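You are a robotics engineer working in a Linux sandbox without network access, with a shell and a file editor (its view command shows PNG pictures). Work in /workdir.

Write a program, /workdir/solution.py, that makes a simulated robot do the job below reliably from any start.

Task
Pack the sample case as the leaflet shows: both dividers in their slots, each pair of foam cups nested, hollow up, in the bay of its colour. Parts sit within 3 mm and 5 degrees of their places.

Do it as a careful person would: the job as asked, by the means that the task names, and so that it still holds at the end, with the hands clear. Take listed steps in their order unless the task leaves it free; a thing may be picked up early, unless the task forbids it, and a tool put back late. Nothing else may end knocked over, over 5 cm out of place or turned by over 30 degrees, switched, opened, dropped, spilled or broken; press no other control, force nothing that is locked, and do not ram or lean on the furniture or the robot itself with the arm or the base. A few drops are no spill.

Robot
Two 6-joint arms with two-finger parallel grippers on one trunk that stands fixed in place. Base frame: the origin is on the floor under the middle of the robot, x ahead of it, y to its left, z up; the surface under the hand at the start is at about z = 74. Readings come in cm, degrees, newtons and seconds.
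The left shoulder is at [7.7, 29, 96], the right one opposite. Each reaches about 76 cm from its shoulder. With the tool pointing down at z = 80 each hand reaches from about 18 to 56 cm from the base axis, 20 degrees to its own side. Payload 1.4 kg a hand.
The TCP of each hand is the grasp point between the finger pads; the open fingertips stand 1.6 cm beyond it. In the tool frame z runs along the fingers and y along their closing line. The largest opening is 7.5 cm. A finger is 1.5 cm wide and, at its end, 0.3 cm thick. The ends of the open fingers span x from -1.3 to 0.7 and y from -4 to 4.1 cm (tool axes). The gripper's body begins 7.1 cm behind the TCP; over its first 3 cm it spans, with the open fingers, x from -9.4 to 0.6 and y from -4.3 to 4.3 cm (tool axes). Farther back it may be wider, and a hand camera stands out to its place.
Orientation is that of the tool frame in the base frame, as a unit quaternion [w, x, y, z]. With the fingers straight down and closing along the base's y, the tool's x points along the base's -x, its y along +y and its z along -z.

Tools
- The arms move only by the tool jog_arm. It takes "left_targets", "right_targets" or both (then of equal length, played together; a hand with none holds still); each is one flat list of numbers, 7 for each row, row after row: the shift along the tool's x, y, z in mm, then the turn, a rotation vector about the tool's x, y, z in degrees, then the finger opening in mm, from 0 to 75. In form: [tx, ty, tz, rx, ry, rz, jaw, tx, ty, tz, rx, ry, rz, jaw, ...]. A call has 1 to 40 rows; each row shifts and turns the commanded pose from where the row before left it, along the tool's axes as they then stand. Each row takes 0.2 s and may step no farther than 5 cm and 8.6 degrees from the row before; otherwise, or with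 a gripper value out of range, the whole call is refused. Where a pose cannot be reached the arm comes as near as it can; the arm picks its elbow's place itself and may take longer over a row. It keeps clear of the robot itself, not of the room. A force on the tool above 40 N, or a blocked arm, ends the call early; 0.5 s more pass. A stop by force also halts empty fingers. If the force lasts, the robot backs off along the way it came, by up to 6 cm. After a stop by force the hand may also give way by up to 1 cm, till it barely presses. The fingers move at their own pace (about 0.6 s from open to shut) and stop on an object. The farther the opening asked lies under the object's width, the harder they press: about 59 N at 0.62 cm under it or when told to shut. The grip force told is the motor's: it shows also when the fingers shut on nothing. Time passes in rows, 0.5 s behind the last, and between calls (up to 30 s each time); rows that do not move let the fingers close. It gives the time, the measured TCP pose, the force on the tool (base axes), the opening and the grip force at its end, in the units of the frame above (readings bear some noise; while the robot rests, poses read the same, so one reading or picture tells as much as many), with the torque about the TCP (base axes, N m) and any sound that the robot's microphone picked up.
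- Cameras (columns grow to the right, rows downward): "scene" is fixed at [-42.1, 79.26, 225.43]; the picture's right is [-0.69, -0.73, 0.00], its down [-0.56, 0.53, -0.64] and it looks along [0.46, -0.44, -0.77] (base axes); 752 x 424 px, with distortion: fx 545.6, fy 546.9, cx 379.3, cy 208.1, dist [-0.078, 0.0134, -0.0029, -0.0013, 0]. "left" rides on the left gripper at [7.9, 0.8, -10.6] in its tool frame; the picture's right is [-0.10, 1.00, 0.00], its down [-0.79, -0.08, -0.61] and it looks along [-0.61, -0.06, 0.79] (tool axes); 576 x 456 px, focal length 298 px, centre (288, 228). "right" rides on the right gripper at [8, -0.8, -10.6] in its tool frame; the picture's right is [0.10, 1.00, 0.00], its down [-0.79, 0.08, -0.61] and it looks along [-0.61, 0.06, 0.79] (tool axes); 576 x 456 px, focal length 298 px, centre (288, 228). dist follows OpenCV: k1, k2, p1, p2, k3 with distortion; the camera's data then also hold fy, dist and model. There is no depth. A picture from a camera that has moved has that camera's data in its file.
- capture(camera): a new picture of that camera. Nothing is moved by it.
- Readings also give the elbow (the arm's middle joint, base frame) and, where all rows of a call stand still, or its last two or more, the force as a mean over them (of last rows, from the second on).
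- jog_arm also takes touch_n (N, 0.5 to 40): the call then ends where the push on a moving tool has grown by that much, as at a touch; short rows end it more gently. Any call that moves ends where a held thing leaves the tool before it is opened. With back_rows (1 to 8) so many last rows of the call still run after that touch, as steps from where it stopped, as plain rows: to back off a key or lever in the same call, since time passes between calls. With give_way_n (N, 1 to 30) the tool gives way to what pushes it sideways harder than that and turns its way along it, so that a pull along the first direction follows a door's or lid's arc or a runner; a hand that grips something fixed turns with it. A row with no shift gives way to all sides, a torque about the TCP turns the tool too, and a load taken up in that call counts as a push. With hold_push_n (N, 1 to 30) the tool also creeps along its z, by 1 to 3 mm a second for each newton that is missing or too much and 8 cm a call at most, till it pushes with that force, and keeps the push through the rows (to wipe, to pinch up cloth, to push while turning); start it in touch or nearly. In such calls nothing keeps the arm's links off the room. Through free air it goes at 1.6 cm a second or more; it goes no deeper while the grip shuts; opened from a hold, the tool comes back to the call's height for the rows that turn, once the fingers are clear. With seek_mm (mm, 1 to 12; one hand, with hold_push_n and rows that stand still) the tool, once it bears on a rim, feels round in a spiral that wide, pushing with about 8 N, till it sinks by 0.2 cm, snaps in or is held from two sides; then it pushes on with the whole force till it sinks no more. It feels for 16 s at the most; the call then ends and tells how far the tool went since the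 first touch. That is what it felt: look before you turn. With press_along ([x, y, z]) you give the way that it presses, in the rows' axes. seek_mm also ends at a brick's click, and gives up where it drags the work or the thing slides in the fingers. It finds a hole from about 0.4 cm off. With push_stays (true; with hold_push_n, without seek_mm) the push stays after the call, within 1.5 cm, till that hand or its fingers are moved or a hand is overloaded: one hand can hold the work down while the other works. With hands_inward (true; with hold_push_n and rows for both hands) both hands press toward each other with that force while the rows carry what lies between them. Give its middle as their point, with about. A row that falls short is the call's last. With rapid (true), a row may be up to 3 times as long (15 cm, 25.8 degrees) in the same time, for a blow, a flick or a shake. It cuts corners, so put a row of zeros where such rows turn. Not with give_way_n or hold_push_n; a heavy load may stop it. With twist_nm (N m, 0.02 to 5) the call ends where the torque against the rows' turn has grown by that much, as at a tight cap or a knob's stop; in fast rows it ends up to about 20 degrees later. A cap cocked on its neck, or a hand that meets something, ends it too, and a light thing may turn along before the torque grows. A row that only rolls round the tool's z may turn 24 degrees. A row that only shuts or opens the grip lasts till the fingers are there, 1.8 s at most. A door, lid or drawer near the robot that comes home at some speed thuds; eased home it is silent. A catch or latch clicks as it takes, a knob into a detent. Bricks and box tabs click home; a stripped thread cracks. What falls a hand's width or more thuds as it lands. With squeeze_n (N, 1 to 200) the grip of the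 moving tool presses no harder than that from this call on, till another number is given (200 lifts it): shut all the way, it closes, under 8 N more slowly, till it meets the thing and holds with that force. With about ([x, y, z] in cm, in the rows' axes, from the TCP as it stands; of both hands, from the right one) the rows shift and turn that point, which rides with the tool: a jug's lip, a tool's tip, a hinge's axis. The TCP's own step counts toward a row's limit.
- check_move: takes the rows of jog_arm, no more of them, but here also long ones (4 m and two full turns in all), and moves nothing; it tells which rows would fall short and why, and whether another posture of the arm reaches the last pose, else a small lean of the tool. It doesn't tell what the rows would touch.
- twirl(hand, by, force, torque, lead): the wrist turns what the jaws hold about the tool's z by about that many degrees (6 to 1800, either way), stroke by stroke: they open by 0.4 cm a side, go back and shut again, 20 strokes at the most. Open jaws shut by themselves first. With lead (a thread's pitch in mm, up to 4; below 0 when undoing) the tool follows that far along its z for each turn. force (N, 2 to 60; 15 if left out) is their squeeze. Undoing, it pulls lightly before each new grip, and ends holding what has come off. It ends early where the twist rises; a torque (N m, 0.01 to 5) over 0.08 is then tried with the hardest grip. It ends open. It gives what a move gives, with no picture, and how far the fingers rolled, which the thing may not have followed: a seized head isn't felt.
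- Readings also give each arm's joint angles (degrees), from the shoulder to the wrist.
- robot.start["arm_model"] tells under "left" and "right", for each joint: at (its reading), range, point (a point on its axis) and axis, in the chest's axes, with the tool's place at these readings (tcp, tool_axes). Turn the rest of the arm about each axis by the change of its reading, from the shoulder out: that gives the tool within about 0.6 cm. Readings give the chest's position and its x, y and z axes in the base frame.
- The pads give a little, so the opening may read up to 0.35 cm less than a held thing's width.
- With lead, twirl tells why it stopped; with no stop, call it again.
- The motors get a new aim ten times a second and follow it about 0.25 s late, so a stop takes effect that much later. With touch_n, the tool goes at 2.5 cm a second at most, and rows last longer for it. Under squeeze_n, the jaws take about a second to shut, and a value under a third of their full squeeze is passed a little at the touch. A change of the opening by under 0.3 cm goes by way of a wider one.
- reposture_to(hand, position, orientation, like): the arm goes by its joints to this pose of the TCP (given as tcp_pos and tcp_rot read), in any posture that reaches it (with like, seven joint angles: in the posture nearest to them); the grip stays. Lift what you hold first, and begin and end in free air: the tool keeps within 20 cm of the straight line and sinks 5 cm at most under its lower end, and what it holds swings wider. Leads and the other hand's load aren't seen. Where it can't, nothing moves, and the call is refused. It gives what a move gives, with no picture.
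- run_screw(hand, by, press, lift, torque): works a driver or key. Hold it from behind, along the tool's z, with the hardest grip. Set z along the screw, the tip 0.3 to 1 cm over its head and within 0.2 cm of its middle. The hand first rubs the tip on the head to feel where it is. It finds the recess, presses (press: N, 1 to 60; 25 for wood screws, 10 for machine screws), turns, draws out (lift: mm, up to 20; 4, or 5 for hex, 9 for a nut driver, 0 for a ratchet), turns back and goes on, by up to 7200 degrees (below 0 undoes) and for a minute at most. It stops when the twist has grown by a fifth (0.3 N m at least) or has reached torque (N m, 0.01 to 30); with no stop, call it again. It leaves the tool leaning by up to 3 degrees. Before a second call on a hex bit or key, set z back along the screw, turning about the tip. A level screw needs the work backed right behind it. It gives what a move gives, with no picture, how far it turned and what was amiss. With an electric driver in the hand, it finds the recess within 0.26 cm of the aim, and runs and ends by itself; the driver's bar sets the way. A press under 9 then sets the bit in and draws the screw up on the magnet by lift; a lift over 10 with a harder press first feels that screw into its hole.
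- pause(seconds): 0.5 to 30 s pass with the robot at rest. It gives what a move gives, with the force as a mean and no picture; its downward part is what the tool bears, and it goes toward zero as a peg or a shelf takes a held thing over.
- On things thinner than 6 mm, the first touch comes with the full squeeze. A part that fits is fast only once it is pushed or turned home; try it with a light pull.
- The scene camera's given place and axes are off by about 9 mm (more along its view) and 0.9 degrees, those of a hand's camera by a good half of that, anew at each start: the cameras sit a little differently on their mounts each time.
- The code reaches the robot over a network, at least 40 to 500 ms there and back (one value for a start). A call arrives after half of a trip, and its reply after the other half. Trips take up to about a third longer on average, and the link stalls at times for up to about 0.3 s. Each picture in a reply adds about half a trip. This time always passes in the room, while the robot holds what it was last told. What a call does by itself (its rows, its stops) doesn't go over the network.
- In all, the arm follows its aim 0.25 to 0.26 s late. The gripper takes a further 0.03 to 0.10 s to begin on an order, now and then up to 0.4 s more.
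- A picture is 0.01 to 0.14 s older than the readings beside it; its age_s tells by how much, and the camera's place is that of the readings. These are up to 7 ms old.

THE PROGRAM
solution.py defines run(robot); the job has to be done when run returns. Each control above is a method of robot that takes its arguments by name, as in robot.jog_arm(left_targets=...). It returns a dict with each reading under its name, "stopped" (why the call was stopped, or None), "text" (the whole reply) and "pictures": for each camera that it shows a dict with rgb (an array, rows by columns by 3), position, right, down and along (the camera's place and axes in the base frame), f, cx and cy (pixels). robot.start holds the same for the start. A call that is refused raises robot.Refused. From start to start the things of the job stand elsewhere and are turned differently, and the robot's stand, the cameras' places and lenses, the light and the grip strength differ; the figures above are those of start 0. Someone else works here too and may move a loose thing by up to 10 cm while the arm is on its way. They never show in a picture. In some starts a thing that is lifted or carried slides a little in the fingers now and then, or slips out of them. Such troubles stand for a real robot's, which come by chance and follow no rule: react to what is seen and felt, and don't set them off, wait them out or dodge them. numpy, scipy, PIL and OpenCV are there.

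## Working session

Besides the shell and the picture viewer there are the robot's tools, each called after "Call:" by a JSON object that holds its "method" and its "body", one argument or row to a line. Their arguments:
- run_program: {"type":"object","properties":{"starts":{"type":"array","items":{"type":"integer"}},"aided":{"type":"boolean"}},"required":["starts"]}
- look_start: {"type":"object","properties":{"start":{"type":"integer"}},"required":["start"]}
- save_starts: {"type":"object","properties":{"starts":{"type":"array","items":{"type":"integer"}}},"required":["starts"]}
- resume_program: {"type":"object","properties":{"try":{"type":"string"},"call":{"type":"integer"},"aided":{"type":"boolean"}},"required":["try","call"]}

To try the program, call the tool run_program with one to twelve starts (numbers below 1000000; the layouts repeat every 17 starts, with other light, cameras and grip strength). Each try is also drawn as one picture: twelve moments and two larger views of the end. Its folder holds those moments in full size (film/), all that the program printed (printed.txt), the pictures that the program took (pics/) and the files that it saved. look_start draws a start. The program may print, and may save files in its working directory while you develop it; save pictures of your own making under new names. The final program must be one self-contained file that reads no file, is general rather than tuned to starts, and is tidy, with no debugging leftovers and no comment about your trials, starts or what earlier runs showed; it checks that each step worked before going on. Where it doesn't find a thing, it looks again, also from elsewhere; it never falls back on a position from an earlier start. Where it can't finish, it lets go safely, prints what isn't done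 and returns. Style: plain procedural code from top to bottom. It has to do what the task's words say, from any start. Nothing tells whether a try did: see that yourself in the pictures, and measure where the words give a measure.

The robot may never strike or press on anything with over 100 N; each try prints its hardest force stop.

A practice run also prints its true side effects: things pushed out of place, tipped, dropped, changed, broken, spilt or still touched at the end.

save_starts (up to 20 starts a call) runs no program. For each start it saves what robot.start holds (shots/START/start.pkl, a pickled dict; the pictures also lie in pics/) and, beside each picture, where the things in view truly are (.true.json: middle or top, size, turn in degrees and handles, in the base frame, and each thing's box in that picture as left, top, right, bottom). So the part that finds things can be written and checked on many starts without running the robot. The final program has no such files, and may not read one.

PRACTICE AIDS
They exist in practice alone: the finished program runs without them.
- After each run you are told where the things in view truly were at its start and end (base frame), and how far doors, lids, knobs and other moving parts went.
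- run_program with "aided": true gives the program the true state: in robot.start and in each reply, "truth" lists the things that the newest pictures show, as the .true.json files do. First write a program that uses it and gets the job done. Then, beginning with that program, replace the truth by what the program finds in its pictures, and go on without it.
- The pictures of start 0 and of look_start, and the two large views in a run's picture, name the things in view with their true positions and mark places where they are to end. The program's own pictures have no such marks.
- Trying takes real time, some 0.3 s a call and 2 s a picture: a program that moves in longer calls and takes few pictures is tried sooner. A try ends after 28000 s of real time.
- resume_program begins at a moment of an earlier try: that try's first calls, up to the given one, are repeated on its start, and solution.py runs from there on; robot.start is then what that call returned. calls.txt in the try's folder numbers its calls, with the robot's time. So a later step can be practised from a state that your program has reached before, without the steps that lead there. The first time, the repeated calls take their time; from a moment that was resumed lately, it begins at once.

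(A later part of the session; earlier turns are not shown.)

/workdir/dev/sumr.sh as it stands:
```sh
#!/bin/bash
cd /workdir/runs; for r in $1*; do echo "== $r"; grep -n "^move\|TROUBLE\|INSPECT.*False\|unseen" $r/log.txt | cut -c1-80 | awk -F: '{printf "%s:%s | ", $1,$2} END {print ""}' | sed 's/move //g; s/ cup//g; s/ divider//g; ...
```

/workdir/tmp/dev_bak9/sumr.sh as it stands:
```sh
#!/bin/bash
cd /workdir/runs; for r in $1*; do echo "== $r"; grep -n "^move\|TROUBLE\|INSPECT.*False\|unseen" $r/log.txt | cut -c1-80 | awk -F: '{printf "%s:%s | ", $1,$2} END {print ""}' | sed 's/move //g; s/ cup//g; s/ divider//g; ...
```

Call:
{"method": "run_program", "body": {
  "starts": [203,210,205,206,112,113,114,115,116,117,118,119],
  "aided": true
}}

```text
start 203: the program ran to its end; ended at 754 s after 610 calls; force stops 0; side effects: none; picture: runs/025_start203/film.png
truly, at the start (base frame, cm): slotted divider middle [31.2, 0.5, 77.0], turned -90.0 degrees; slotted divider middle [27.7, 0.5, 77.0], turned -90.0 degrees; foam cup middle [47.7, 19.8, 76.6], turned -169.0 degrees; foam cup middle [35.0, -19.5, 76.6], turned -10.0 degrees; foam cup middle [57.5, -35.5, 76.6], turned 36.0 degrees; foam cup middle [35.2, 36.6, 76.6], turned 34.0 degrees; foam cup middle [54.1, -18.5, 76.6], turned -81.0 degrees; foam cup middle [35.0, 20.5, 76.6], turned 84.0 degrees; foam cup middle [54.9, 37.6, 76.6], turned 16.0 degrees; foam cup middle [33.4, -42.3, 76.6], turned -33.0 degrees; sample case board middle [42.0, 0.5, 75.1], turned -90.0 degrees; sample case middle [46.0, 0.5, 77.3], turned -90.0 degrees
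truly, at the end (base frame, cm): slotted divider middle [46.0, 0.5, 77.4], turned -90.0 degrees; slotted divider middle [46.0, 0.5, 77.4], turned 0.0 degrees; foam cup middle [51.8, 6.3, 77.6], turned -90.0 degrees; foam cup middle [51.8, 6.3, 77.0], turned -90.0 degrees; foam cup middle [51.7, -5.4, 77.6], turned 90.0 degrees; foam cup middle [51.7, -5.4, 77.0], turned -90.0 degrees; foam cup middle [40.1, 6.2, 77.0], turned -90.0 degrees; foam cup middle [40.1, 6.1, 77.6], turned 90.0 degrees; foam cup middle [40.2, -5.3, 77.0], turned -90.0 degrees; foam cup middle [40.2, -5.3, 77.6], turned 90.0 degrees; sample case middle [46.0, 0.5, 77.3], turned -90.0 degrees; sample case board middle [42.0, 0.5, 75.1], turned -90.0 degrees; sample case leaflet middle [75.7, 1.4, 87.3], turned -93.0 degrees
Trouble: the yellow divider does not go into its slots
The case is packed.

start 210: the program ran to its end; ended at 866 s after 679 calls; force stops 0; side effects: none; picture: runs/025_start210/film.png
truly, at the start (base frame, cm): slotted divider middle [26.2, 0.5, 77.0], turned -90.0 degrees; slotted divider middle [22.7, 0.5, 77.0], turned -90.0 degrees; foam cup middle [44.8, 26.7, 76.6], turned -59.0 degrees; foam cup middle [30.0, -19.5, 76.6], turned -10.0 degrees; foam cup middle [48.9, -33.3, 76.6], turned 117.0 degrees; foam cup middle [24.0, 35.0, 76.6], turned 127.0 degrees; foam cup middle [44.0, -19.5, 76.6], turned 4.0 degrees; foam cup middle [30.0, 20.5, 76.6], turned 84.0 degrees; foam cup middle [41.0, 44.4, 76.4], turned 88.0 degrees; foam cup middle [30.2, -37.5, 76.6], turned 73.0 degrees; sample case middle [41.0, 0.5, 77.3], turned -90.0 degrees; sample case board middle [37.0, 0.5, 75.1], turned -90.0 degrees; sample case leaflet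 middle [69.6, -7.6, 87.3], turned -94.0 degrees
truly, at the end (base frame, cm): slotted divider middle [41.0, 0.5, 77.4], turned -90.0 degrees; slotted divider middle [41.0, 0.5, 77.4], turned -180.0 degrees; foam cup middle [46.9, 6.1, 77.0], turned -90.0 degrees; foam cup middle [47.0, 6.2, 77.6], turned -90.0 degrees; foam cup middle [46.7, -5.2, 77.0], turned 90.0 degrees; foam cup middle [46.8, -5.2, 77.6], turned -91.0 degrees; foam cup middle [35.2, 6.2, 77.0], turned 90.0 degrees; foam cup middle [35.2, 6.2, 77.6], turned 90.0 degrees; foam cup middle [35.3, -5.3, 77.0], turned -91.0 degrees; foam cup middle [35.2, -5.3, 77.6], turned -91.0 degrees; sample case middle [41.0, 0.5, 77.3], turned -90.0 degrees; sample case board middle [37.0, 0.5, 75.1], turned -90.0 degrees; sample case leaflet middle [69.6, -7.6, 87.3], turned -94.0 degrees
Trouble: the black cup has shifted
Trouble: the black cup has shifted
The case is packed.

start 205: the program ran to its end; ended at 708 s after 567 calls; force stops 0; side effects: none; picture: runs/025_start205/film.png
truly, at the start (base frame, cm): slotted divider middle [26.2, -9.5, 77.0], turned -90.0 degrees; slotted divider middle [22.7, -9.5, 77.0], turned -90.0 degrees; foam cup middle [44.0, 10.5, 76.6], turned -90.0 degrees; foam cup middle [28.8, -36.2, 76.6], turned -57.0 degrees; foam cup middle [47.6, -47.2, 76.6], turned -154.0 degrees; foam cup middle [28.2, 25.6, 76.6], turned -144.0 degrees; foam cup middle [44.0, -29.5, 76.6], turned 4.0 degrees; foam cup middle [30.0, 10.5, 76.6], turned 84.0 degrees; foam cup middle [47.2, 29.9, 76.6], turned -157.0 degrees; foam cup middle [28.6, -53.6, 76.3], turned 158.0 degrees; sample case middle [41.0, -9.5, 77.3], turned -90.0 degrees; sample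 case board middle [37.0, -9.5, 75.1], turned -90.0 degrees; sample case leaflet middle [70.0, -16.1, 87.3], turned -86.0 degrees
truly, at the end (base frame, cm): slotted divider middle [41.0, -9.4, 77.4], turned -90.0 degrees; slotted divider middle [40.9, -9.5, 77.4], turned 180.0 degrees; foam cup middle [46.9, -3.8, 77.0], turned -90.0 degrees; foam cup middle [46.9, -3.8, 77.6], turned 90.0 degrees; foam cup middle [46.9, -15.3, 77.6], turned -90.0 degrees; foam cup middle [46.7, -15.3, 77.0], turned -90.0 degrees; foam cup middle [35.2, -3.8, 77.0], turned 88.0 degrees; foam cup middle [35.2, -3.7, 77.6], turned 88.0 degrees; foam cup middle [35.2, -15.3, 77.0], turned 90.0 degrees; foam cup middle [35.2, -15.2, 77.6], turned -90.0 degrees; sample case middle [41.0, -9.5, 77.3], turned -90.0 degrees; sample case board middle [37.0, -9.5, 75.1], turned -90.0 degrees; sample case leaflet middle [70.0, -16.1, 87.3], turned -86.0 degrees
Trouble: the black cup does not get down to its place
The case is packed.

start 206: the program ran to its end; ended at 815 s after 592 calls; force stops 0; side effects: none; picture: runs/025_start206/film.png
truly, at the start (base frame, cm): slotted divider middle [26.2, 10.5, 77.0], turned -90.0 degrees; slotted divider middle [22.7, 10.5, 77.0], turned -90.0 degrees; foam cup middle [44.0, 30.5, 76.6], turned -90.0 degrees; foam cup middle [30.0, -9.5, 76.6], turned -10.0 degrees; foam cup middle [48.8, -28.0, 76.6], turned 171.0 degrees; foam cup middle [26.3, 47.9, 76.6], turned 20.0 degrees; foam cup middle [50.1, -14.9, 76.6], turned -172.0 degrees; foam cup middle [28.3, 32.9, 76.6], turned 156.0 degrees; foam cup middle [47.4, 46.6, 76.6], turned -155.0 degrees; foam cup middle [28.7, -31.9, 76.6], turned -169.0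 degrees; sample case middle [41.0, 10.5, 77.3], turned -90.0 degrees; sample case board middle [37.0, 10.5, 75.1], turned -90.0 degrees
truly, at the end (base frame, cm): slotted divider middle [41.0, 10.6, 77.4], turned -90.0 degrees; slotted divider middle [40.9, 10.6, 77.4], turned 0.0 degrees; foam cup middle [46.7, 16.2, 77.6], turned -90.0 degrees; foam cup middle [46.8, 16.3, 77.0], turned -90.0 degrees; foam cup middle [46.9, 4.8, 77.0], turned -88.0 degrees; foam cup middle [46.9, 4.8, 77.6], turned -89.0 degrees; foam cup middle [35.2, 16.2, 77.0], turned -91.0 degrees; foam cup middle [35.2, 16.2, 77.6], turned 90.0 degrees; foam cup middle [35.2, 4.7, 77.0], turned 90.0 degrees; foam cup middle [35.2, 4.7, 77.6], turned -90.0 degrees; sample case middle [41.0, 10.5, 77.3], turned -90.0 degrees; sample case board middle [37.0, 10.5, 75.1], turned -90.0 degrees; sample case leaflet middle [70.1, 3.4, 87.3], turned -83.0 degrees
Trouble: the beige cup is not where it was
The case is packed.

start 112: the program ran to its end; ended at 726 s after 525 calls; force stops 0; side effects: none; picture: runs/025_start112/film.png
truly, at the start (base frame, cm): slotted divider middle [26.2, -9.5, 77.0], turned -90.0 degrees; slotted divider middle [22.7, -9.5, 77.0], turned -90.0 degrees; foam cup middle [44.0, 10.5, 76.6], turned -90.0 degrees; foam cup middle [35.7, -30.6, 76.6], turned -110.0 degrees; foam cup middle [44.6, -49.5, 76.6], turned 12.0 degrees; foam cup middle [26.9, 30.7, 76.6], turned 43.0 degrees; foam cup middle [49.3, -31.3, 76.6], turned 6.0 degrees; foam cup middle [27.5, 11.3, 76.6], turned -151.0 degrees; foam cup middle [46.3, 24.0, 76.6], turned 47.0 degrees; foam cup middle [29.4, -53.5, 76.4], turned -103.0 degrees; sample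 case middle [41.0, -9.5, 77.3], turned -90.0 degrees; sample case board middle [37.0, -9.5, 75.1], turned -90.0 degrees; sample case leaflet middle [71.3, -9.1, 87.3], turned -74.0 degrees
truly, at the end (base frame, cm): slotted divider middle [41.0, -9.5, 77.4], turned -90.0 degrees; slotted divider middle [40.9, -9.4, 77.4], turned -180.0 degrees; foam cup middle [46.8, -3.6, 77.0], turned -90.0 degrees; foam cup middle [46.8, -3.6, 77.6], turned -90.0 degrees; foam cup middle [46.8, -15.3, 77.0], turned 90.0 degrees; foam cup middle [46.9, -15.4, 77.6], turned 90.0 degrees; foam cup middle [35.1, -3.8, 77.0], turned 90.0 degrees; foam cup middle [35.2, -3.8, 77.6], turned -90.0 degrees; foam cup middle [35.1, -15.2, 77.6], turned 90.0 degrees; foam cup middle [35.1, -15.2, 77.0], turned -90.0 degrees; sample case middle [41.0, -9.5, 77.3], turned -90.0 degrees; sample case board middle [37.0, -9.5, 75.1], turned -90.0 degrees; sample case leaflet middle [71.3, -9.1, 87.3], turned -74.0 degrees
Trouble: the fingers did not shut on the black cup as they should
The case is packed.

start 113: the program ran to its end; ended at 1027 s after 693 calls; force stops 0; side effects: none; picture: runs/025_start113/film.png
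truly, at the start (base frame, cm): slotted divider middle [36.2, -9.5, 77.0], turned -90.0 degrees; slotted divider middle [32.7, -9.5, 77.0], turned -90.0 degrees; foam cup middle [54.0, 10.5, 76.6], turned -90.0 degrees; foam cup middle [40.0, -29.5, 76.6], turned -10.0 degrees; foam cup middle [48.8, -51.8, 76.6], turned 104.0 degrees; foam cup middle [45.8, 26.1, 76.6], turned 166.0 degrees; foam cup middle [54.0, -29.5, 76.6], turned 4.0 degrees; foam cup middle [36.5, 9.0, 76.6], turned 1.0 degrees; foam cup middle [62.8, 23.3, 76.6], turned 162.0 degrees; foam cup middle [34.6, -44.0, 76.6], turned -175.0 degrees; sample case board middle [47.0, -9.5, 75.1], turned -90.0 degrees; sample case middle [51.0, -9.5, 77.3], turned -90.0 degrees; sample case leaflet middle [76.1, -13.3, 87.3], turned -88.0 degrees
truly, at the end (base frame, cm): slotted divider middle [51.0, -9.4, 77.4], turned -90.0 degrees; slotted divider middle [51.0, -9.5, 77.4], turned -180.0 degrees; foam cup middle [56.8, -3.6, 77.0], turned -90.0 degrees; foam cup middle [56.8, -3.7, 77.6], turned 90.0 degrees; foam cup middle [56.8, -15.1, 77.0], turned 90.0 degrees; foam cup middle [56.8, -15.1, 77.6], turned 90.0 degrees; foam cup middle [45.1, -3.6, 77.0], turned 90.0 degrees; foam cup middle [45.2, -3.6, 77.6], turned -90.0 degrees; foam cup middle [45.2, -15.2, 77.0], turned 90.0 degrees; foam cup middle [45.2, -15.2, 77.6], turned -90.0 degrees; sample case middle [51.0, -9.4, 77.3], turned -90.0 degrees; sample case board middle [47.0, -9.5, 75.1], turned -90.0 degrees; sample case leaflet middle [76.1, -13.3, 87.3], turned -88.0 degrees
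Trouble: the black cup is not where it was
Trouble: an arm did not get where it was sent (it is held back)
The case is packed.

start 114: the program ran to its end; ended at 752 s after 528 calls; force stops 0; side effects: none; picture: runs/025_start114/film.png
truly, at the start (base frame, cm): slotted divider middle [31.2, 0.5, 77.0], turned -90.0 degrees; slotted divider middle [27.7, 0.5, 77.0], turned -90.0 degrees; foam cup middle [49.0, 20.5, 76.6], turned -90.0 degrees; foam cup middle [35.0, -19.5, 76.6], turned -10.0 degrees; foam cup middle [52.7, -37.5, 76.6], turned -2.0 degrees; foam cup middle [27.1, 39.1, 76.6], turned 3.0 degrees; foam cup middle [49.0, -19.5, 76.6], turned 4.0 degrees; foam cup middle [35.0, 20.5, 76.6], turned 84.0 degrees; foam cup middle [50.3, 38.9, 76.6], turned 152.0 degrees; foam cup middle [33.4, -38.0, 76.6], turned -143.0 degrees; sample case board middle [42.0, 0.5, 75.1], turned -90.0 degrees; sample case middle [46.0, 0.5, 77.3], turned -90.0 degrees
truly, at the end (base frame, cm): slotted divider middle [46.0, 0.6, 77.4], turned -90.0 degrees; slotted divider middle [46.0, 0.5, 77.4], turned 180.0 degrees; foam cup middle [51.7, 6.2, 77.6], turned -90.0 degrees; foam cup middle [51.6, 6.2, 77.0], turned -90.0 degrees; foam cup middle [51.9, -5.2, 77.0], turned 90.0 degrees; foam cup middle [51.9, -5.3, 77.6], turned 90.0 degrees; foam cup middle [40.2, 6.3, 77.0], turned 90.0 degrees; foam cup middle [40.2, 6.3, 77.6], turned 90.0 degrees; foam cup middle [40.3, -5.2, 77.0], turned 91.0 degrees; foam cup middle [40.3, -5.2, 77.6], turned -89.0 degrees; sample case middle [46.0, 0.5, 77.3], turned -90.0 degrees; sample case board middle [42.0, 0.5, 75.1], turned -90.0 degrees; sample case leaflet middle [74.5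, -4.1, 87.3], turned -80.0 degrees
The case is packed.

start 115: the program ran to its end; ended at 819 s after 518 calls; force stops 0; side effects: none; picture: runs/025_start115/film.png
truly, at the start (base frame, cm): slotted divider middle [31.2, 5.5, 77.0], turned -90.0 degrees; slotted divider middle [27.7, 5.5, 77.0], turned -90.0 degrees; foam cup middle [49.0, 25.5, 76.6], turned -90.0 degrees; foam cup middle [35.0, -14.5, 76.6], turned -10.0 degrees; foam cup middle [54.8, -35.6, 76.6], turned 102.0 degrees; foam cup middle [29.4, 38.4, 76.6], turned 85.0 degrees; foam cup middle [49.0, -14.5, 76.6], turned 4.0 degrees; foam cup middle [35.0, 25.5, 76.6], turned 84.0 degrees; foam cup middle [54.1, 44.7, 76.6], turned -24.0 degrees; foam cup middle [39.8, -29.1, 76.6], turned -102.0 degrees; sample case middle [46.0, 5.5, 77.3], turned -90.0 degrees; sample case board middle [42.0, 5.5, 75.1], turned -90.0 degrees; sample case leaflet middle [75.9, 6.9, 87.3], turned -101.0 degrees
truly, at the end (base frame, cm): slotted divider middle [46.0, 5.5, 77.4], turned -90.0 degrees; slotted divider middle [46.0, 5.5, 77.4], turned 0.0 degrees; foam cup middle [51.8, 11.3, 77.6], turned -89.0 degrees; foam cup middle [51.8, 11.3, 77.0], turned 90.0 degrees; foam cup middle [51.7, -0.3, 77.0], turned 90.0 degrees; foam cup middle [51.8, -0.3, 77.6], turned -90.0 degrees; foam cup middle [40.2, 11.3, 77.6], turned 90.0 degrees; foam cup middle [40.2, 11.3, 77.0], turned 90.0 degrees; foam cup middle [40.2, -0.2, 77.0], turned -89.0 degrees; foam cup middle [40.2, -0.2, 77.6], turned -89.0 degrees; sample case middle [46.0, 5.5, 77.3], turned -90.0 degrees; sample case board middle [42.0, 5.5, 75.1], turned -90.0 degrees; sample case leaflet middle [75.9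, 6.9, 87.3], turned -101.0 degrees
The case is packed.

start 116: the program ran to its end; ended at 661 s after 565 calls; force stops 0; side effects: none; picture: runs/025_start116/film.png
truly, at the start (base frame, cm): slotted divider middle [21.2, 5.5, 77.0], turned -90.0 degrees; slotted divider middle [17.7, 5.5, 77.0], turned -90.0 degrees; foam cup middle [41.0, 25.5, 76.6], turned 150.0 degrees; foam cup middle [25.0, -14.5, 76.6], turned -10.0 degrees; foam cup middle [47.4, -33.4, 76.6], turned -78.0 degrees; foam cup middle [21.1, 48.2, 76.6], turned 12.0 degrees; foam cup middle [41.1, -17.1, 76.6], turned 96.0 degrees; foam cup middle [25.0, 25.5, 76.6], turned 84.0 degrees; foam cup middle [42.2, 41.6, 76.6], turned -37.0 degrees; foam cup middle [21.5, -32.5, 76.6], turned 135.0 degrees; sample case middle [36.0, 5.5, 77.3], turned -90.0 degrees; sample case board middle [32.0, 5.5, 75.1], turned -90.0 degrees; sample case leaflet middle [64.0, -3.2, 87.3], turned -80.0 degrees
truly, at the end (base frame, cm): slotted divider middle [36.0, 5.5, 77.4], turned -90.0 degrees; slotted divider middle [36.0, 5.5, 77.4], turned -180.0 degrees; foam cup middle [41.9, 11.4, 77.6], turned 90.0 degrees; foam cup middle [41.8, 11.3, 77.0], turned -90.0 degrees; foam cup middle [41.8, -0.2, 77.0], turned -88.0 degrees; foam cup middle [41.8, -0.2, 77.7], turned -91.0 degrees; foam cup middle [30.2, 11.3, 77.6], turned 90.0 degrees; foam cup middle [30.1, 11.4, 77.0], turned 90.0 degrees; foam cup middle [30.2, -0.3, 77.6], turned -90.0 degrees; sample case middle [36.0, 5.5, 77.3], turned -90.0 degrees; sample case board middle [32.0, 5.5, 75.1], turned -90.0 degrees; sample case leaflet middle [64.0, -3.2, 87.3], turned -80.0 degrees
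Trouble: the blue divider does not go into its slots
The case is packed.

start 117: the program ran to its end; ended at 731 s after 539 calls; force stops 0; side effects: none; picture: runs/025_start117/film.png
truly, at the start (base frame, cm): slotted divider middle [26.2, 5.5, 77.0], turned -90.0 degrees; slotted divider middle [22.7, 5.5, 77.0], turned -90.0 degrees; foam cup middle [49.9, 30.9, 76.6], turned 81.0 degrees; foam cup middle [30.0, -14.5, 76.6], turned -10.0 degrees; foam cup middle [46.0, -34.0, 76.6], turned -57.0 degrees; foam cup middle [22.6, 40.0, 76.6], turned 163.0 degrees; foam cup middle [44.0, -14.5, 76.6], turned 4.0 degrees; foam cup middle [32.7, 24.5, 76.6], turned -86.0 degrees; foam cup middle [48.0, 47.5, 76.6], turned 138.0 degrees; foam cup middle [26.6, -31.8, 76.6], turned -120.0 degrees; sample case middle [41.0, 5.5, 77.3], turned -90.0 degrees; sample case board middle [37.0, 5.5, 75.1], turned -90.0 degrees
truly, at the end (base frame, cm): slotted divider middle [41.0, 5.5, 77.4], turned -90.0 degrees; slotted divider middle [41.0, 5.5, 77.4], turned 0.0 degrees; foam cup middle [46.8, 11.3, 77.6], turned 89.0 degrees; foam cup middle [46.8, 11.3, 77.0], turned -90.0 degrees; foam cup middle [46.8, -0.3, 77.0], turned -90.0 degrees; foam cup middle [46.9, -0.3, 77.6], turned -91.0 degrees; foam cup middle [35.1, 11.3, 77.0], turned 90.0 degrees; foam cup middle [35.2, 11.3, 77.6], turned -90.0 degrees; foam cup middle [35.2, -0.3, 77.0], turned 90.0 degrees; foam cup middle [35.2, -0.3, 77.6], turned -90.0 degrees; sample case middle [41.0, 5.5, 77.3], turned -90.0 degrees; sample case board middle [37.0, 5.5, 75.1], turned -90.0 degrees; sample case leaflet middle [70.1, -4.9, 87.3], turned -97.0 degrees
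Trouble: the beige cup is not where it was
The case is packed.

start 118: the program ran to its end; ended at 752 s after 622 calls; force stops 0; side effects: none; picture: runs/025_start118/film.png
truly, at the start (base frame, cm): slotted divider middle [31.2, 0.5, 77.0], turned -90.0 degrees; slotted divider middle [27.7, 0.5, 77.0], turned -90.0 degrees; foam cup middle [47.7, 19.8, 76.6], turned -169.0 degrees; foam cup middle [35.0, -19.5, 76.6], turned -10.0 degrees; foam cup middle [57.5, -35.5, 76.6], turned 35.0 degrees; foam cup middle [35.2, 36.6, 76.6], turned 34.0 degrees; foam cup middle [54.1, -18.5, 76.6], turned -81.0 degrees; foam cup middle [35.0, 20.5, 76.6], turned 84.0 degrees; foam cup middle [54.9, 37.6, 76.6], turned 16.0 degrees; foam cup middle [33.4, -42.3, 76.6], turned -33.0 degrees; sample case board middle [42.0, 0.5, 75.1], turned -90.0 degrees; sample case middle [46.0, 0.5, 77.3], turned -90.0 degrees
truly, at the end (base frame, cm): slotted divider middle [46.0, 0.5, 77.4], turned -90.0 degrees; slotted divider middle [46.1, 0.5, 77.4], turned 0.0 degrees; foam cup middle [51.9, 6.4, 77.6], turned -90.0 degrees; foam cup middle [51.8, 6.4, 77.0], turned -90.0 degrees; foam cup middle [51.7, -5.2, 77.0], turned 90.0 degrees; foam cup middle [51.7, -5.2, 77.6], turned 90.0 degrees; foam cup middle [40.2, 6.3, 77.0], turned -90.0 degrees; foam cup middle [40.3, 6.3, 77.6], turned 90.0 degrees; foam cup middle [40.3, -5.2, 77.0], turned -90.0 degrees; foam cup middle [40.3, -5.3, 77.6], turned 90.0 degrees; sample case middle [46.0, 0.5, 77.3], turned -90.0 degrees; sample case board middle [42.0, 0.5, 75.1], turned -90.0 degrees; sample case leaflet middle [75.7, 1.4, 87.3], turned -93.0 degrees
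Trouble: the pink cup is not where it was
Trouble: the fingers did not shut on the black cup as they should
The case is packed.

start 119: the program ran to its end; ended at 831 s after 517 calls; force stops 0; side effects: none; picture: runs/025_start119/film.png
truly, at the start (base frame, cm): slotted divider middle [31.2, -4.5, 77.0], turned -90.0 degrees; slotted divider middle [27.7, -4.5, 77.0], turned -90.0 degrees; foam cup middle [49.1, 20.0, 76.6], turned 113.0 degrees; foam cup middle [33.1, -23.6, 76.6], turned 96.0 degrees; foam cup middle [52.4, -46.6, 76.6], turned -177.0 degrees; foam cup middle [34.4, 39.7, 76.3], turned 89.0 degrees; foam cup middle [49.0, -24.5, 76.6], turned 4.0 degrees; foam cup middle [28.3, 22.9, 76.6], turned -103.0 degrees; foam cup middle [52.3, 36.9, 76.6], turned -85.0 degrees; foam cup middle [32.1, -38.7, 76.6], turned -110.0 degrees; sample case board middle [42.0, -4.5, 75.1], turned -90.0 degrees; sample case middle [46.0, -4.5, 77.3], turned -90.0 degrees
truly, at the end (base frame, cm): slotted divider middle [46.1, -4.5, 77.4], turned -90.0 degrees; slotted divider middle [46.0, -4.4, 77.4], turned -180.0 degrees; foam cup middle [51.9, 1.3, 77.0], turned 91.0 degrees; foam cup middle [51.9, 1.3, 77.6], turned 90.0 degrees; foam cup middle [51.8, -10.3, 77.6], turned -90.0 degrees; foam cup middle [51.8, -10.2, 77.0], turned -90.0 degrees; foam cup middle [40.2, 1.3, 77.0], turned 89.0 degrees; foam cup middle [40.3, 1.3, 77.6], turned -90.0 degrees; foam cup middle [40.2, -10.2, 77.0], turned -90.0 degrees; foam cup middle [40.2, -10.2, 77.6], turned -90.0 degrees; sample case middle [46.0, -4.5, 77.3], turned -90.0 degrees; sample case board middle [42.0, -4.5, 75.1], turned -90.0 degrees; sample case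 leaflet middle [75.1, -13.5, 87.3], turned -87.0 degrees
The case is packed.
```

```bash
cd /workdir; dev/sumr.sh 025; for s in 203 116; do echo == $s; grep -v "^\[view\|   case" runs/025_start$s/log.txt | grep -B24 -A12 "go into its slots" | cut -c1-200; done
```

```text
== 025_start112
62:blue R 0.0 1.5 | 118:yellow R 0.0 1.5 | 168:black L 0.99 | 201:pink R 0.92 | 230:beige R 0.63 | 267:white R 0.99 | 296:black R 0.0 | 302:TROUBLE the fingers did not shut on the black as they should | 319:black L 0.71 | 352:pink L 0.11 | 381:beige L 0.0 | 410:white L 0.0 | 
== 025_start113
57:blue R 0.55 1.5 | 101:yellow R 0.25 1.5 | 163:black R 0.94 | 166:TROUBLE the black is not where it was | 190:black L 0.99 | 227:pink R 0.63 | 264:beige R 1.0 | 297:white L 0.99 | 342:black R 0.0 | 375:pink R 0.92 | 408:beige L 0.0 | 436:INSPECT unseen beige | 440:INSPECT beige 1 False [1.86 1.26 0.19] [  1.67   0.9    0.51  10.78 -18. | 441:beige R 2.88 | 452:INSPECT beige 0 False [0.24] [ 0.14 -0.19 -0.09  0.19 -0.01 -4.13] | 467:beige R 3.7 0.85 | 472:TROUBLE an arm did not get where it was sent (it is held back) | 483:beige R 3.97 0.85 | 513:beige R 0.0 | 542:white R 0.02 | 
== 025_start114
61:blue R 0.5 1.5 | 105:yellow R 0.41 1.5 | 161:black R 0.63 | 194:pink R 1.37 | 227:beige R 0.92 | 260:white L 0.95 | 289:black L 0.0 | 321:INSPECT black 1 False [0.04 0.13 0.24] [-0.06 -0.05 -0.    0.17 -1.74 -0 | 326:pink L 1.64 | 359:beige L 0.0 | 392:white R 0.0 | 
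== 025_start115
63:blue L 0.25 1.5 | 131:yellow L 0.25 1.5 | 181:black L 0.63 | 210:pink R 0.99 | 239:beige R 0.99 | 272:white L 0.92 | 309:black L 0.0 | 338:pink L 0.0 | 375:beige L 0.0 | 404:white R 0.0 | 
== 025_start116
60:blue R 1.91 1.5 | 95:TROUBLE the blue does not go into its slots | 136:yellow R 9.27 1.5 | 187:black R 0.63 | 216:pink R 0.63 | 249:beige L 0.99 | 294:white L 0.63 | 323:black L 0.42 | 356:pink L 0.29 | 393:beige R 0.0 | 422:white R 1.2 | 
== 025_start117
53:blue L 0.04 1.5 | 121:yellow L 0.05 1.5 | 177:black R 0.63 | 206:pink R 0.73 | 243:beige R 0.65 | 246:TROUBLE the beige is not where it was | 269:beige L 0.98 | 302:white L 0.99 | 331:black L 0.0 | 372:pink L 0.65 | 401:beige L 0.16 | 438:white R 0.0 | 
== 025_start118
59:blue L 0.5 1.5 | 133:yellow L 0.28 1.5 | 207:black R 0.63 | 240:pink L 0.63 | 243:TROUBLE the pink is not where it was | 264:pink R 1.0 | 297:beige R 0.99 | 334:white L 0.92 | 367:black L 0.64 | 373:TROUBLE the fingers did not shut on the black as they should | 390:black L 1.67 | 419:pink L 2.0 | 452:beige L 0.0 | 489:white R 0.0 | 
== 025_start119
54:blue R 0.28 1.5 | 104:yellow R 0.25 1.5 | 154:black R 0.65 | 191:pink L 0.87 | 224:beige R 0.7 | 253:white L 0.98 | 282:black R 0.93 | 319:pink R 0.14 | 356:beige R 0.33 | 389:white R 0.37 | 
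== 025_start203
58:blue L 0.5 1.5 | 120:yellow L 0.28 1.5 | 155:TROUBLE the yellow does not go into its slots | 216:black R 0.63 | 245:pink L 0.63 | 286:beige R 0.99 | 323:white L 0.92 | 360:black L 0.64 | 389:pink R 0.0 | 418:beige L 0.0 | 447:white R 0.0 | 
== 025_start205
58:blue R 0.01 1.5 | 114:yellow R 0.01 1.5 | 164:black L 1.0 | 197:pink L 0.92 | 234:beige R 0.63 | 263:white L 0.98 | 300:black R 0.0 | 340:TROUBLE the black does not get down to its place | 377:pink R 0.0 | 410:beige L 0.13 | 455:white R 0.18 | 
== 025_start206
58:blue L 0.0 1.5 | 114:yellow L 0.0 1.5 | 164:black R 0.63 | 201:pink R 0.99 | 238:beige R 0.92 | 283:white L 0.63 | 316:black L 0.0 | 353:pink L 0.0 | 386:beige L 0.0 | 389:TROUBLE the beige is not where it was | 411:beige L 0.02 | 444:white R 0.35 | 
== 025_start210
85:blue L 0.06 1.5 | 135:yellow R 0.25 1.5 | 185:black R 0.63 | 188:TROUBLE the black has shifted | 195:black L 0.63 | 240:pink R 0.63 | 285:beige R 0.63 | 314:white L 0.99 | 347:black L 0.72 | 350:TROUBLE the black has shifted | 362:black R 1.83 | 410:INSPECT black 1 False [0.23 0.23 0.16] [ 0.17  0.21 -0.06  0.65 -1.19 -0 | 414:INSPECT black 1 False [0.17 0.23 0.32] [ 0.17  0.13 -0.1  -1.96 -1.27 -0 | 415:black R 1.53 1.15 | 441:pink L 0.0 | 474:beige L 0.0 | 515:white R 0.49 | 
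== 203
   at 4.85 miss 0.1 [ 0.05  0.08  0.02 -0.02  0.07  0.07] tool [ 0.01  0.01 -0.03  0.02  0.06 -0.01]
   held blue [-0.01  0.04 -0.01  0.02 -0.   -0.05] 137 0.96 True 1 width 0.24
   at 4.85 miss 0.07 [ 0.03  0.05  0.02 -0.03  0.06  0.03] tool [-0.03  0.    0.02 -0.02  0.04 -0.09]
   held blue [ 0.02 -0.02  0.    0.17 -0.   -0.14] 127 0.93 True 1 width 0.24
   at 3.8 miss 0.07 [-0.01  0.01  0.04  0.34  0.15 -0.06] tool [-0.02 -0.    0.03  0.37 -0.05 -0.12]
   held blue [ 0.02 -0.   -0.01  0.45  0.11 -0.13] 103 0.84 True 1 width 0.24
   at 1.8 miss 0.08 [-0.01 -0.07  0.05  0.03  0.25 -0.09] tool [ 0.03 -0.03  0.04 -0.06 -0.24  0.01]
   held blue [-0.    0.01  0.03 -0.45 -0.07  0.17] 102 0.96 True 1 width 0.24
   at 0 miss 0.07 [-0.02 -0.04 -0.03  0.05 -0.31 -0.09] tool [-0.01 -0.01  0.01  0.11  0.17 -0.07]
INSPECT blue divider 0 True [-0.05 -0.05] [0. 0. 0. 0. 0. 0.]
move yellow divider left 0.28 1.5
   resting yellow [ 0.1   0.07 -0.03  0.02  0.    0.17] 88 1.0 True
   resting yellow [-0.06 -0.12  0.01 -0.07 -0.   -0.13] 84 0.95 True
   at grip [ 0.   -0.09  0.05 -0.28 -0.17  0.29] 0.23
   held yellow [ 0.04 -0.04  0.   -0.   -0.01  0.28] 33 1.0 True 1 width 0.23
   deliver [ inf 0.03]
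   held yellow [-0.01  0.06 -0.    0.    0.    0.11] 30 0.91 True 1 width 0.23
   held yellow [ 0.17  0.01 -0.06  0.57  0.58 -0.09] 131 0.89 True 1 width 0.23
   held yellow [ 0.01 -0.   -0.01 -0.31  0.13  0.01] 134 0.86 True 1 width 0.23
   at 4.85 miss 0.17 [ 0.13  0.09 -0.01  0.37  0.09  0.  ] tool [ 0.05  0.01  0.01  0.04 -0.   -0.18]
   held yellow [ 0.03  0.01  0.04 -0.23  0.01 -0.01] 134 0.87 True 1 width 0.23
   at 4.85 miss 0.1 [ 0.01  0.08 -0.05  0.28  0.16 -0.04] tool [-0.01  0.01  0.    0.05  0.09 -0.14]
   held yellow [-0.05 -0.03  0.01  0.46 -3.21 -0.  ] 128 0.88 True 1 width 0.24
   at 3.8 miss 0.64 [ 0.26 -0.08  0.   -0.45 -3.91 -0.12] tool [ 0.11 -0.03 -0.22 -0.07 -0.54  0.03]
TROUBLE the yellow divider does not go into its slots
INSPECT blue divider 0 True [-0.05 -0.05] [0. 0. 0. 0. 0. 0.]
   noticed pink 0.22 [ 57.13 -35.17   0.03] 0.02
   noticed beige 0.3 [ 53.72 -18.23  -0.05] 0.01
   noticed black 0.13 [47.07 20.08  0.05] 0.01
   deliver [ inf 0.47]
   held yellow [-0.01  0.04 -0.    0.    0.01 -0.68] 24 1.0 True 1 width 0.24
   held yellow [ 0.02 -0.04  0.38  0.58  6.1   0.34] 136 0.94 True 1 width 0.24
   held yellow [ 0.03  0.03  0.04 -0.67  0.11  0.14] 139 0.95 True 1 width 0.24
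   at 4.85 miss 0.18 [ 0.11  0.11 -0.02  0.68 -0.    0.05] tool [ 0.04 -0.05  0.06  0.04 -0.15 -0.08]
   held yellow [ 0.01 -0.03 -0.01  0.   -0.03  0.05] 138 0.94 True 1 width 0.24
   at 4.85 miss 0.13 [-0.01 -0.1   0.    0.05  0.04 -0.11] tool [ 0.02 -0.02 -0.04  0.12  0.11 -0.01]
   held yellow [-0.02  0.02 -0.02 -0.07  0.12  0.05] 136 0.93 True 1 width 0.24
== 116
   noticed white 0.49 [42.19 41.95  0.04] 0.0
   noticed beige 0.45 [25.11 25.58 -0.11] 0.01
   noticed black 5 [41.1  25.84 -0.12] 0.01
   noticed beige 5 [ 41.14 -16.87  -0.03] 0.01
   noticed white 5 [ 21.68 -32.4    0.17] 0.04
   noticed black 0.58 [ 25.06 -14.43   0.2 ] 0.03
   noticed black 0.16 [ 25.   -14.58   0.14] 0.02
   noticed white 0.19 [ 21.63 -32.58   0.14] 0.01
   noticed beige 0.52 [ 41.27 -16.77  -0.35] 0.01
   noticed pink 5 [ 47.35 -33.25   0.18] 0.01
move blue divider right 1.91 1.5
   resting blue [-0.01  0.1  -0.05 -0.09  0.22  0.24] 108 0.98 True
   resting blue [ 0.09 -0.12 -0.01 -0.02 -0.07 -0.12] 116 0.94 True
   at grip [-0.08 -0.06 -0.05 -0.18  0.07 -0.19] 0.27
   held blue [-0.21  0.06 -0.    0.03 -0.02  0.13] 51 0.98 True 1 width 0.27
   deliver [ 0. inf]
   held blue [-0.01 -0.02 -0.    0.08  0.01 -0.09] 46 0.88 True 1 width 0.27
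   held blue [ 0.   -0.03 -0.12  0.26 -0.29  0.11] 143 0.89 True 1 width 0.27
   held blue [ 0.    0.04 -0.02 -0.04 -0.01 -0.19] 157 0.93 True 1 width 0.27
   at 4.85 miss 0.13 [-0.05  0.05  0.01  0.03  0.15  0.31] tool [-0.    0.07  0.03  0.02  0.04  0.18]
   held blue [-0.   -0.01 -0.   -0.07  0.13  0.11] 158 0.93 True 1 width 0.27
   at 4.85 miss 0.08 [-0.05  0.03  0.04  0.02  0.17 -0.05] tool [-0.03 -0.01  0.02  0.11  0.09 -0.01]
   held blue [-0.01  0.02  0.02  0.01 -2.48  0.26] 156 0.96 True 1 width 0.27
   at 3.8 miss 0.64 [ 0.14  0.29  0.21  2.85 -0.01 -0.38] tool [ 0.08  0.17 -0.08  0.26 -0.07 -0.07]
TROUBLE the blue divider does not go into its slots
   noticed black 0.3 [40.92 25.56 -0.04] 0.01
   noticed beige 0.52 [ 41.54 -17.16  -0.1 ] 0.01
   deliver [0.1 inf]
   held blue [-0.01 -0.05  0.   -0.01  0.01 -0.11] 44 0.85 True 1 width 0.27
   held blue [-0.01 -0.   -0.02  0.05  0.05  0.05] 151 0.91 True 1 width 0.27
   held blue [-0.01  0.03 -0.   -0.08 -0.06 -0.14] 158 0.91 True 1 width 0.27
   at 4.85 miss 0.08 [ 0.03  0.04 -0.08  0.07  0.25 -0.06] tool [-0.01  0.01 -0.08 -0.05  0.19 -0.22]
   held blue [ 0.02 -0.03  0.02 -0.14  0.04  0.15] 145 0.9 True 1 width 0.27
   at 3.8 miss 0.13 [-0.05 -0.11  0.04  0.06  0.07 -0.07] tool [-0.04 -0.12  0.01  0.07 -0.08  0.08]
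   held blue [ 0.    0.05  0.    0.02  0.17 -0.1 ] 108 0.84 True 2 width 0.27
   at 1.8 miss 0.16 [-0.04  0.15  0.02 -0.11  0.11  0.05] tool [ 0.05  0.06  0.01 -0.01  0.16 -0.07]
   held blue [ 0.   -0.03 -0.01 -0.11 -0.1   0.2 ] 98 0.97 True 1 width 0.27
```

```bash
cd /workdir; grep -B22 -A12 "held back" runs/025_start113/log.txt | cut -c1-200
```

```text
   case [ 0.04  0.22 -0.03  0.09 -0.04  0.07] 305 0.98 0.95 1
   measured beige cup [(np.int64(133), np.float64(0.99))]
INSPECT beige cup 0 False [0.24] [ 0.14 -0.19 -0.09  0.19 -0.01 -4.13]
   deliver []
   deliver [1.52 2.59 1.11  inf  inf  inf  inf 1.82 1.52 1.35  inf  inf  inf  inf  inf 1.52 1.52 0.99  inf  inf  inf  inf  inf 0.99]
[view 132] right sight_work<set_down<deliver
   held beige [ 0.01  0.09 -0.04 -1.08  0.12  0.21] 101 0.9 True 1 width 0.17
[view 133] right sight_work<steer<set_down
   held beige [ 0.05 -0.04 -0.03  0.11  0.09  0.06] 103 0.92 True 1 width 0.17
   at 5.46 miss 0.09 [ 0.06 -0.06 -0.05 -0.05 -0.19 -0.06] tool [ 0.1  -0.02 -0.05  0.03 -0.34 -0.01]
[view 134] right sight_work<steer<lower_cup
   held beige [-0.01  0.03  0.03 -0.13 -0.09  0.01] 100 0.88 True 1 width 0.17
   at 0.7 miss 0.12 [ 0.03  0.1  -0.07  0.1  -0.15 -0.15] tool [-0.02  0.06 -0.08 -0.03 -0.05 -0.14]
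[view 135] right sight_work<steer<lower_cup
   held beige [ 0.04 -0.07  0.1  -0.02 -0.08  0.11] 101 0.89 True 1 width 0.17
   at 0 miss 0.14 [ 0.1  -0.02 -0.03  0.04  0.28 -0.17] tool [ 0.11 -0.01  0.1  -0.01  0.31 -0.06]
   release [ 0.11 -0.03 -0.03  0.04  0.28 -0.17] lift 0.18 gap 3.17 az [-0.06 -1.  ]
move beige cup right 3.7 0.85
[view 136] right sight_resting<grasp<reseat
   resting beige [-0.15 -0.18  0.05 -0.25  0.03  0.  ] 92 0.94 True
[view 137] right sight_resting<grasp<reseat
   resting beige [-0.15  0.21 -0.1  -0.11  0.08  0.36] 81 0.92 True
TROUBLE an arm did not get where it was sent (it is held back)
[view 138] right look_at<find_case<review
   case [-0.09  0.08  0.03 -0.03 -0.06  0.02] 384 0.93 0.82 1
INSPECT yellow divider 0 True [-0.05 -0.05] [0. 0. 0. 0. 0. 0.]
   measured black cup [(np.int64(131), np.float64(0.96))]
INSPECT black cup 1 True [0.06 0.06 0.03] [ 0.01 -0.1  -0.09 -1.38 -0.25 -0.  ]
   measured pink cup [(np.int64(128), np.float64(1.0))]
INSPECT pink cup 1 True [0.05 0.09 0.1 ] [ 0.06  0.07 -0.08 -0.3  -0.45 -0.2 ]
   measured white cup [(np.int64(134), np.float64(1.0))]
INSPECT white cup 0 True [0.04] [ 0.01  0.01  0.   -0.43  0.12 -0.45]
   noticed beige 0.24 [ 49.54 -31.94   0.01] 0.02
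move beige cup right 3.97 0.85
[view 139] right sight_resting<grasp<reseat
```

```bash
cd /workdir/runs; for f in $(grep -l "not in the fingers\|left the tool" */log.txt); do echo "=== $f"; grep -B5 -A1 "TROUBLE.*\(not in the fingers\|left the tool\)" $f | cut -c1-170; done; ls -d 0* | wc -l; ls -d 0*/log.txt | wc -l
```

```text
=== 015_start0/log.txt
[view 20] right sight_resting<pick_up<take
   resting blue [ 0.02 -0.   -0.01  0.01 -0.   -0.07] 65 0.98 True
   at grip [ 0.02  0.05 -0.02  0.03 -0.11  0.21]
[view 21] right pick_up<take<pack
   held blue [-0.    0.1   0.    0.   -0.    0.12] 19 0.76 False 8 width 0.25
TROUBLE the blue divider is not in the fingers
[view 22] right look_at<find_case<review
=== 015_start2/log.txt
[view 122] left sight_resting<pick_up<take
   resting pink [-0.01 -0.02 -0.05 -0.02  0.14 -0.08] 101 0.87 True
   at grip [ 0.03  0.04 -0.    0.08  0.08 -0.04]
[view 123] left pick_up<take<pack
   held pink [-0.05 -0.05 -0.06  1.23 -1.33  1.9 ] 8 0.07 False 8 width 0.22
TROUBLE the pink cup is not in the fingers
[view 124] left look_at<find_case<review
=== 015_start5/log.txt
[view 22] left sight_resting<pick_up<take
   resting blue [ 0.02 -0.   -0.01  0.    0.04  0.09] 48 0.91 True
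   at grip [-0.02  0.01 -0.05  0.    0.09  0.04]
[view 23] left pick_up<take<pack
   held blue [ 0.    0.06 -0.    0.    0.   -0.55] 24 1.0 False 8 width 0.24
TROUBLE the blue divider is not in the fingers
[view 24] left look_at<find_case<review
=== 017_start5/log.txt
   resting yellow [ 0.03  0.08 -0.04  0.02  0.07 -0.01] 63 0.94 True
   at grip [ 0.33 -0.1  -0.06  0.11 -0.87 -0.22] 0.48
[view 42] left pick_up<take<next_step
   held yellow [-0.    0.02 -0.   -0.01  0.   -2.09] 13 0.54 False 1 width 0.24
   deliver [inf  0.]
TROUBLE the left arm did not get where it was sent (stopped in row 13 (left hand): the held thing left the tool; the commanded pose is now the measured one)
[view 43] left look_at<find_case<review
=== 018_start13/log.txt
   resting black [ 0.   -0.01  0.06  0.07 -0.02  0.05] 130 0.87 True
   at grip [ 0.08  0.02  0.11  0.06 -0.09  0.11] 0.17
[view 94] left pick_up<take<next_step
   held black [ 0.09 -0.02  0.07  3.41  0.4  -3.12] 121 0.92 True 1 width 0.2
   deliver [ 0. inf]
TROUBLE the left arm did not get where it was sent (stopped in row 8 (left hand): the held thing left the tool; the commanded pose is now the measured one)
[view 95] left look_at<find_case<review
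--
[view 199] left sight_work<set_down<deliver
   held black [ 0.    0.04  0.01  0.07 -0.05 -0.41] 117 0.92 True 1 width 0.37
[view 200] left sight_work<steer<set_down
   held black [ 0.05 -0.   -0.01  0.02  0.12  0.11] 116 0.91 True 1 width 0.37
   at 5.45 miss 0.15 [-0.12 -0.02  0.14 -0.19  0.53  0.03] tool [-0.03 -0.    0.13 -0.16  0.46  0.18]
TROUBLE the arm was stopped (stopped in row 6 (left hand): the held thing left the tool; the commanded pose is now the measured one)
[view 201] left look_at<find_case<review
--
   resting black [-0.02 -0.03  0.16  0.48  0.36 -0.02] 123 0.89 True
[view 211] left sight_resting<pick_up<take
   resting black [-0.12 -0.21 -0.07  0.03  0.03 -0.21] 119 0.89 True
   at grip [-0.01  0.03  0.03  0.01  0.17  0.11] 0.21
[view 212] left pick_up<take<next_step
TROUBLE the black cup is not in the fingers
[view 213] left look_at<find_case<review
--
INSPECT white cup 0 True [0.01] [ 0.01  0.01 -0.02  0.24 -0.06  0.35] 111 1.0
   noticed black 5 [54.81 12.35  1.05] 32.83
[view 216] left look_at<inspect_closely<next_step
   case [-0.    0.15  0.03  0.11 -0.48  0.16] 309 0.86 0.84 1
INSPECT unseen black cup 100 0.65 0.23 [1.8  0.02 0.02]
TROUBLE the left arm did not get where it was sent (stopped in row 9 (left hand): the held thing left the tool; the commanded pose is now the measured one)
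[view 217] left look_at<find_case<review
=== 019_start13/log.txt
   case [-0.02  0.06  0.08  0.09 -0.05  0.13] 286 0.94 0.88 1
   held pink [ 0.02 -0.    0.01 -0.02 -0.06  0.08] 138 0.95 True 1 width 0.15
   at 0.7 miss 0.12 [-0.01 -0.1  -0.08 -0.02  0.1  -0.05] tool [-0.02 -0.03  0.02 -0.01  0.08  0.11]
[view 78] right sight_work<steer<lower_cup
   case [-0.01 -0.02 -0.06 -0.08  0.07 -0.  ] 271 0.92 0.84 1
TROUBLE the pink cup is not in the fingers
[view 79] left look_at<find_case<review
=== 019_start18/log.txt
   case [ 0.03 -0.01  0.04 -0.19 -0.04 -0.03] 202 0.92 0.89 1
   held black [ 0.16  0.17  0.    1.61 -0.98  0.29] 108 0.96 True 1 width 0.15
   at 0.7 miss 0.26 [-0.01 -0.07 -0.01  2.29 -0.51  0.16] tool [-0.01 -0.01 -0.07  0.24 -0.13  0.03]
[view 105] right sight_work<steer<lower_cup
   case [-0.1   0.13 -0.02 -0.14  0.02  0.21] 204 0.9 0.88 1
TROUBLE the black cup is not in the fingers
[view 106] right look_at<find_case<review
=== 020_start27/log.txt
[view 107] right sight_resting<grasp<pick_up
   resting black [-0.07  0.01 -0.05 -0.03  0.06  0.01] 109 0.92 True
   at grip [ 0.03 -0.01 -0.05 -0.06  0.02 -0.07] 0.15
[view 108] right pick_up<take<put_right
   held black [  0.21  -0.01   0.24 -17.59  -0.21   3.31] 113 0.86 True 7 width 0.15
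TROUBLE an arm did not get where it was sent (stopped in row 8 (right hand): the held thing left the tool; the commanded pose is now the measured one)
[view 109] right look_at<find_case<review
--
INSPECT white cup 0 True [0.08] [ 0.02 -0.1   0.08 -0.65 -0.15 -0.48]
   deliver [0.72  inf]
[view 183] right sight_work<set_down<deliver
   case [-0.36 -0.09  0.1   0.06 -0.18 -0.07] 157 0.75 0.66 6
   held pink [-0.34 -0.11  0.07 -0.82 -3.38 -0.14] 20 0.16 False 63 width 0.0
TROUBLE the pink cup is not in the fingers
[view 184] right look_at<find_case<review
=== 020_start48/log.txt
   resting beige [ 0.03  0.1  -0.    0.08  0.    0.26] 112 0.85 True
   at grip [-0.04 -0.02  0.01 -0.05  0.26  0.03] 0.19
[view 103] left pick_up<take<next_step
   held beige [ 0.   -0.02 -0.13  2.24  0.14  1.33] 108 0.95 True 1 width 0.19
   deliver [1.05  inf]
TROUBLE an arm did not get where it was sent (stopped in row 7 (left hand): the held thing left the tool; the commanded pose is now the measured one)
[view 104] left look_at<find_case<review
=== 021_start43/log.txt
   held pink [-0.01 -0.02 -0.02  0.06  0.05 -0.01] 116 0.94 True 1 width 0.21
   at 4.47 miss 0.14 [-0.04  0.12  0.02 -0.02 -0.    0.11] tool [ 0.04  0.03 -0.01  0.02  0.09  0.01]
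[view 122] right sight_work<steer<lower_cup
   case [ 0.02 -0.09 -0.03 -0.04 -0.12 -0.11] 208 0.89 0.81 1
   held pink [-0.02  0.06  0.45  2.93  0.05  0.35] 108 0.98 True 1 width 0.0
TROUBLE the pink cup is not in the fingers
[view 123] left look_at<find_case<review
=== 021_start46/log.txt
   held black [ 0.   -0.01  0.01 -0.23 -0.41  2.37] 114 0.93 True 1 width 0.22
   deliver [0.33  inf]
[view 99] left sight_work<set_down<deliver
   case [ 0.06 -0.05 -0.1  -0.01 -0.03 -0.04] 160 0.98 0.92 1
   held black [-0.04  0.12  0.24  4.11 -0.21 -0.22] 116 0.92 True 1 width 0.03
TROUBLE the black cup is not in the fingers
[view 100] left look_at<find_case<review
=== 022_start20/log.txt
[view 40] left sight_resting<grasp<pick_up
   resting yellow [ 0.02  0.   -0.01 -0.01 -0.    0.13] 66 0.87 True
   at grip [ 0.06  0.01  0.03  0.24 -0.19 -0.01] 0.29
[view 41] left pick_up<take<next_step
   held yellow [-0.01 -0.09 -0.   -0.    0.    0.14] 14 0.61 False 1 width 0.0
TROUBLE the yellow divider is not in the fingers
[view 42] left look_at<find_case<review
122
104
```

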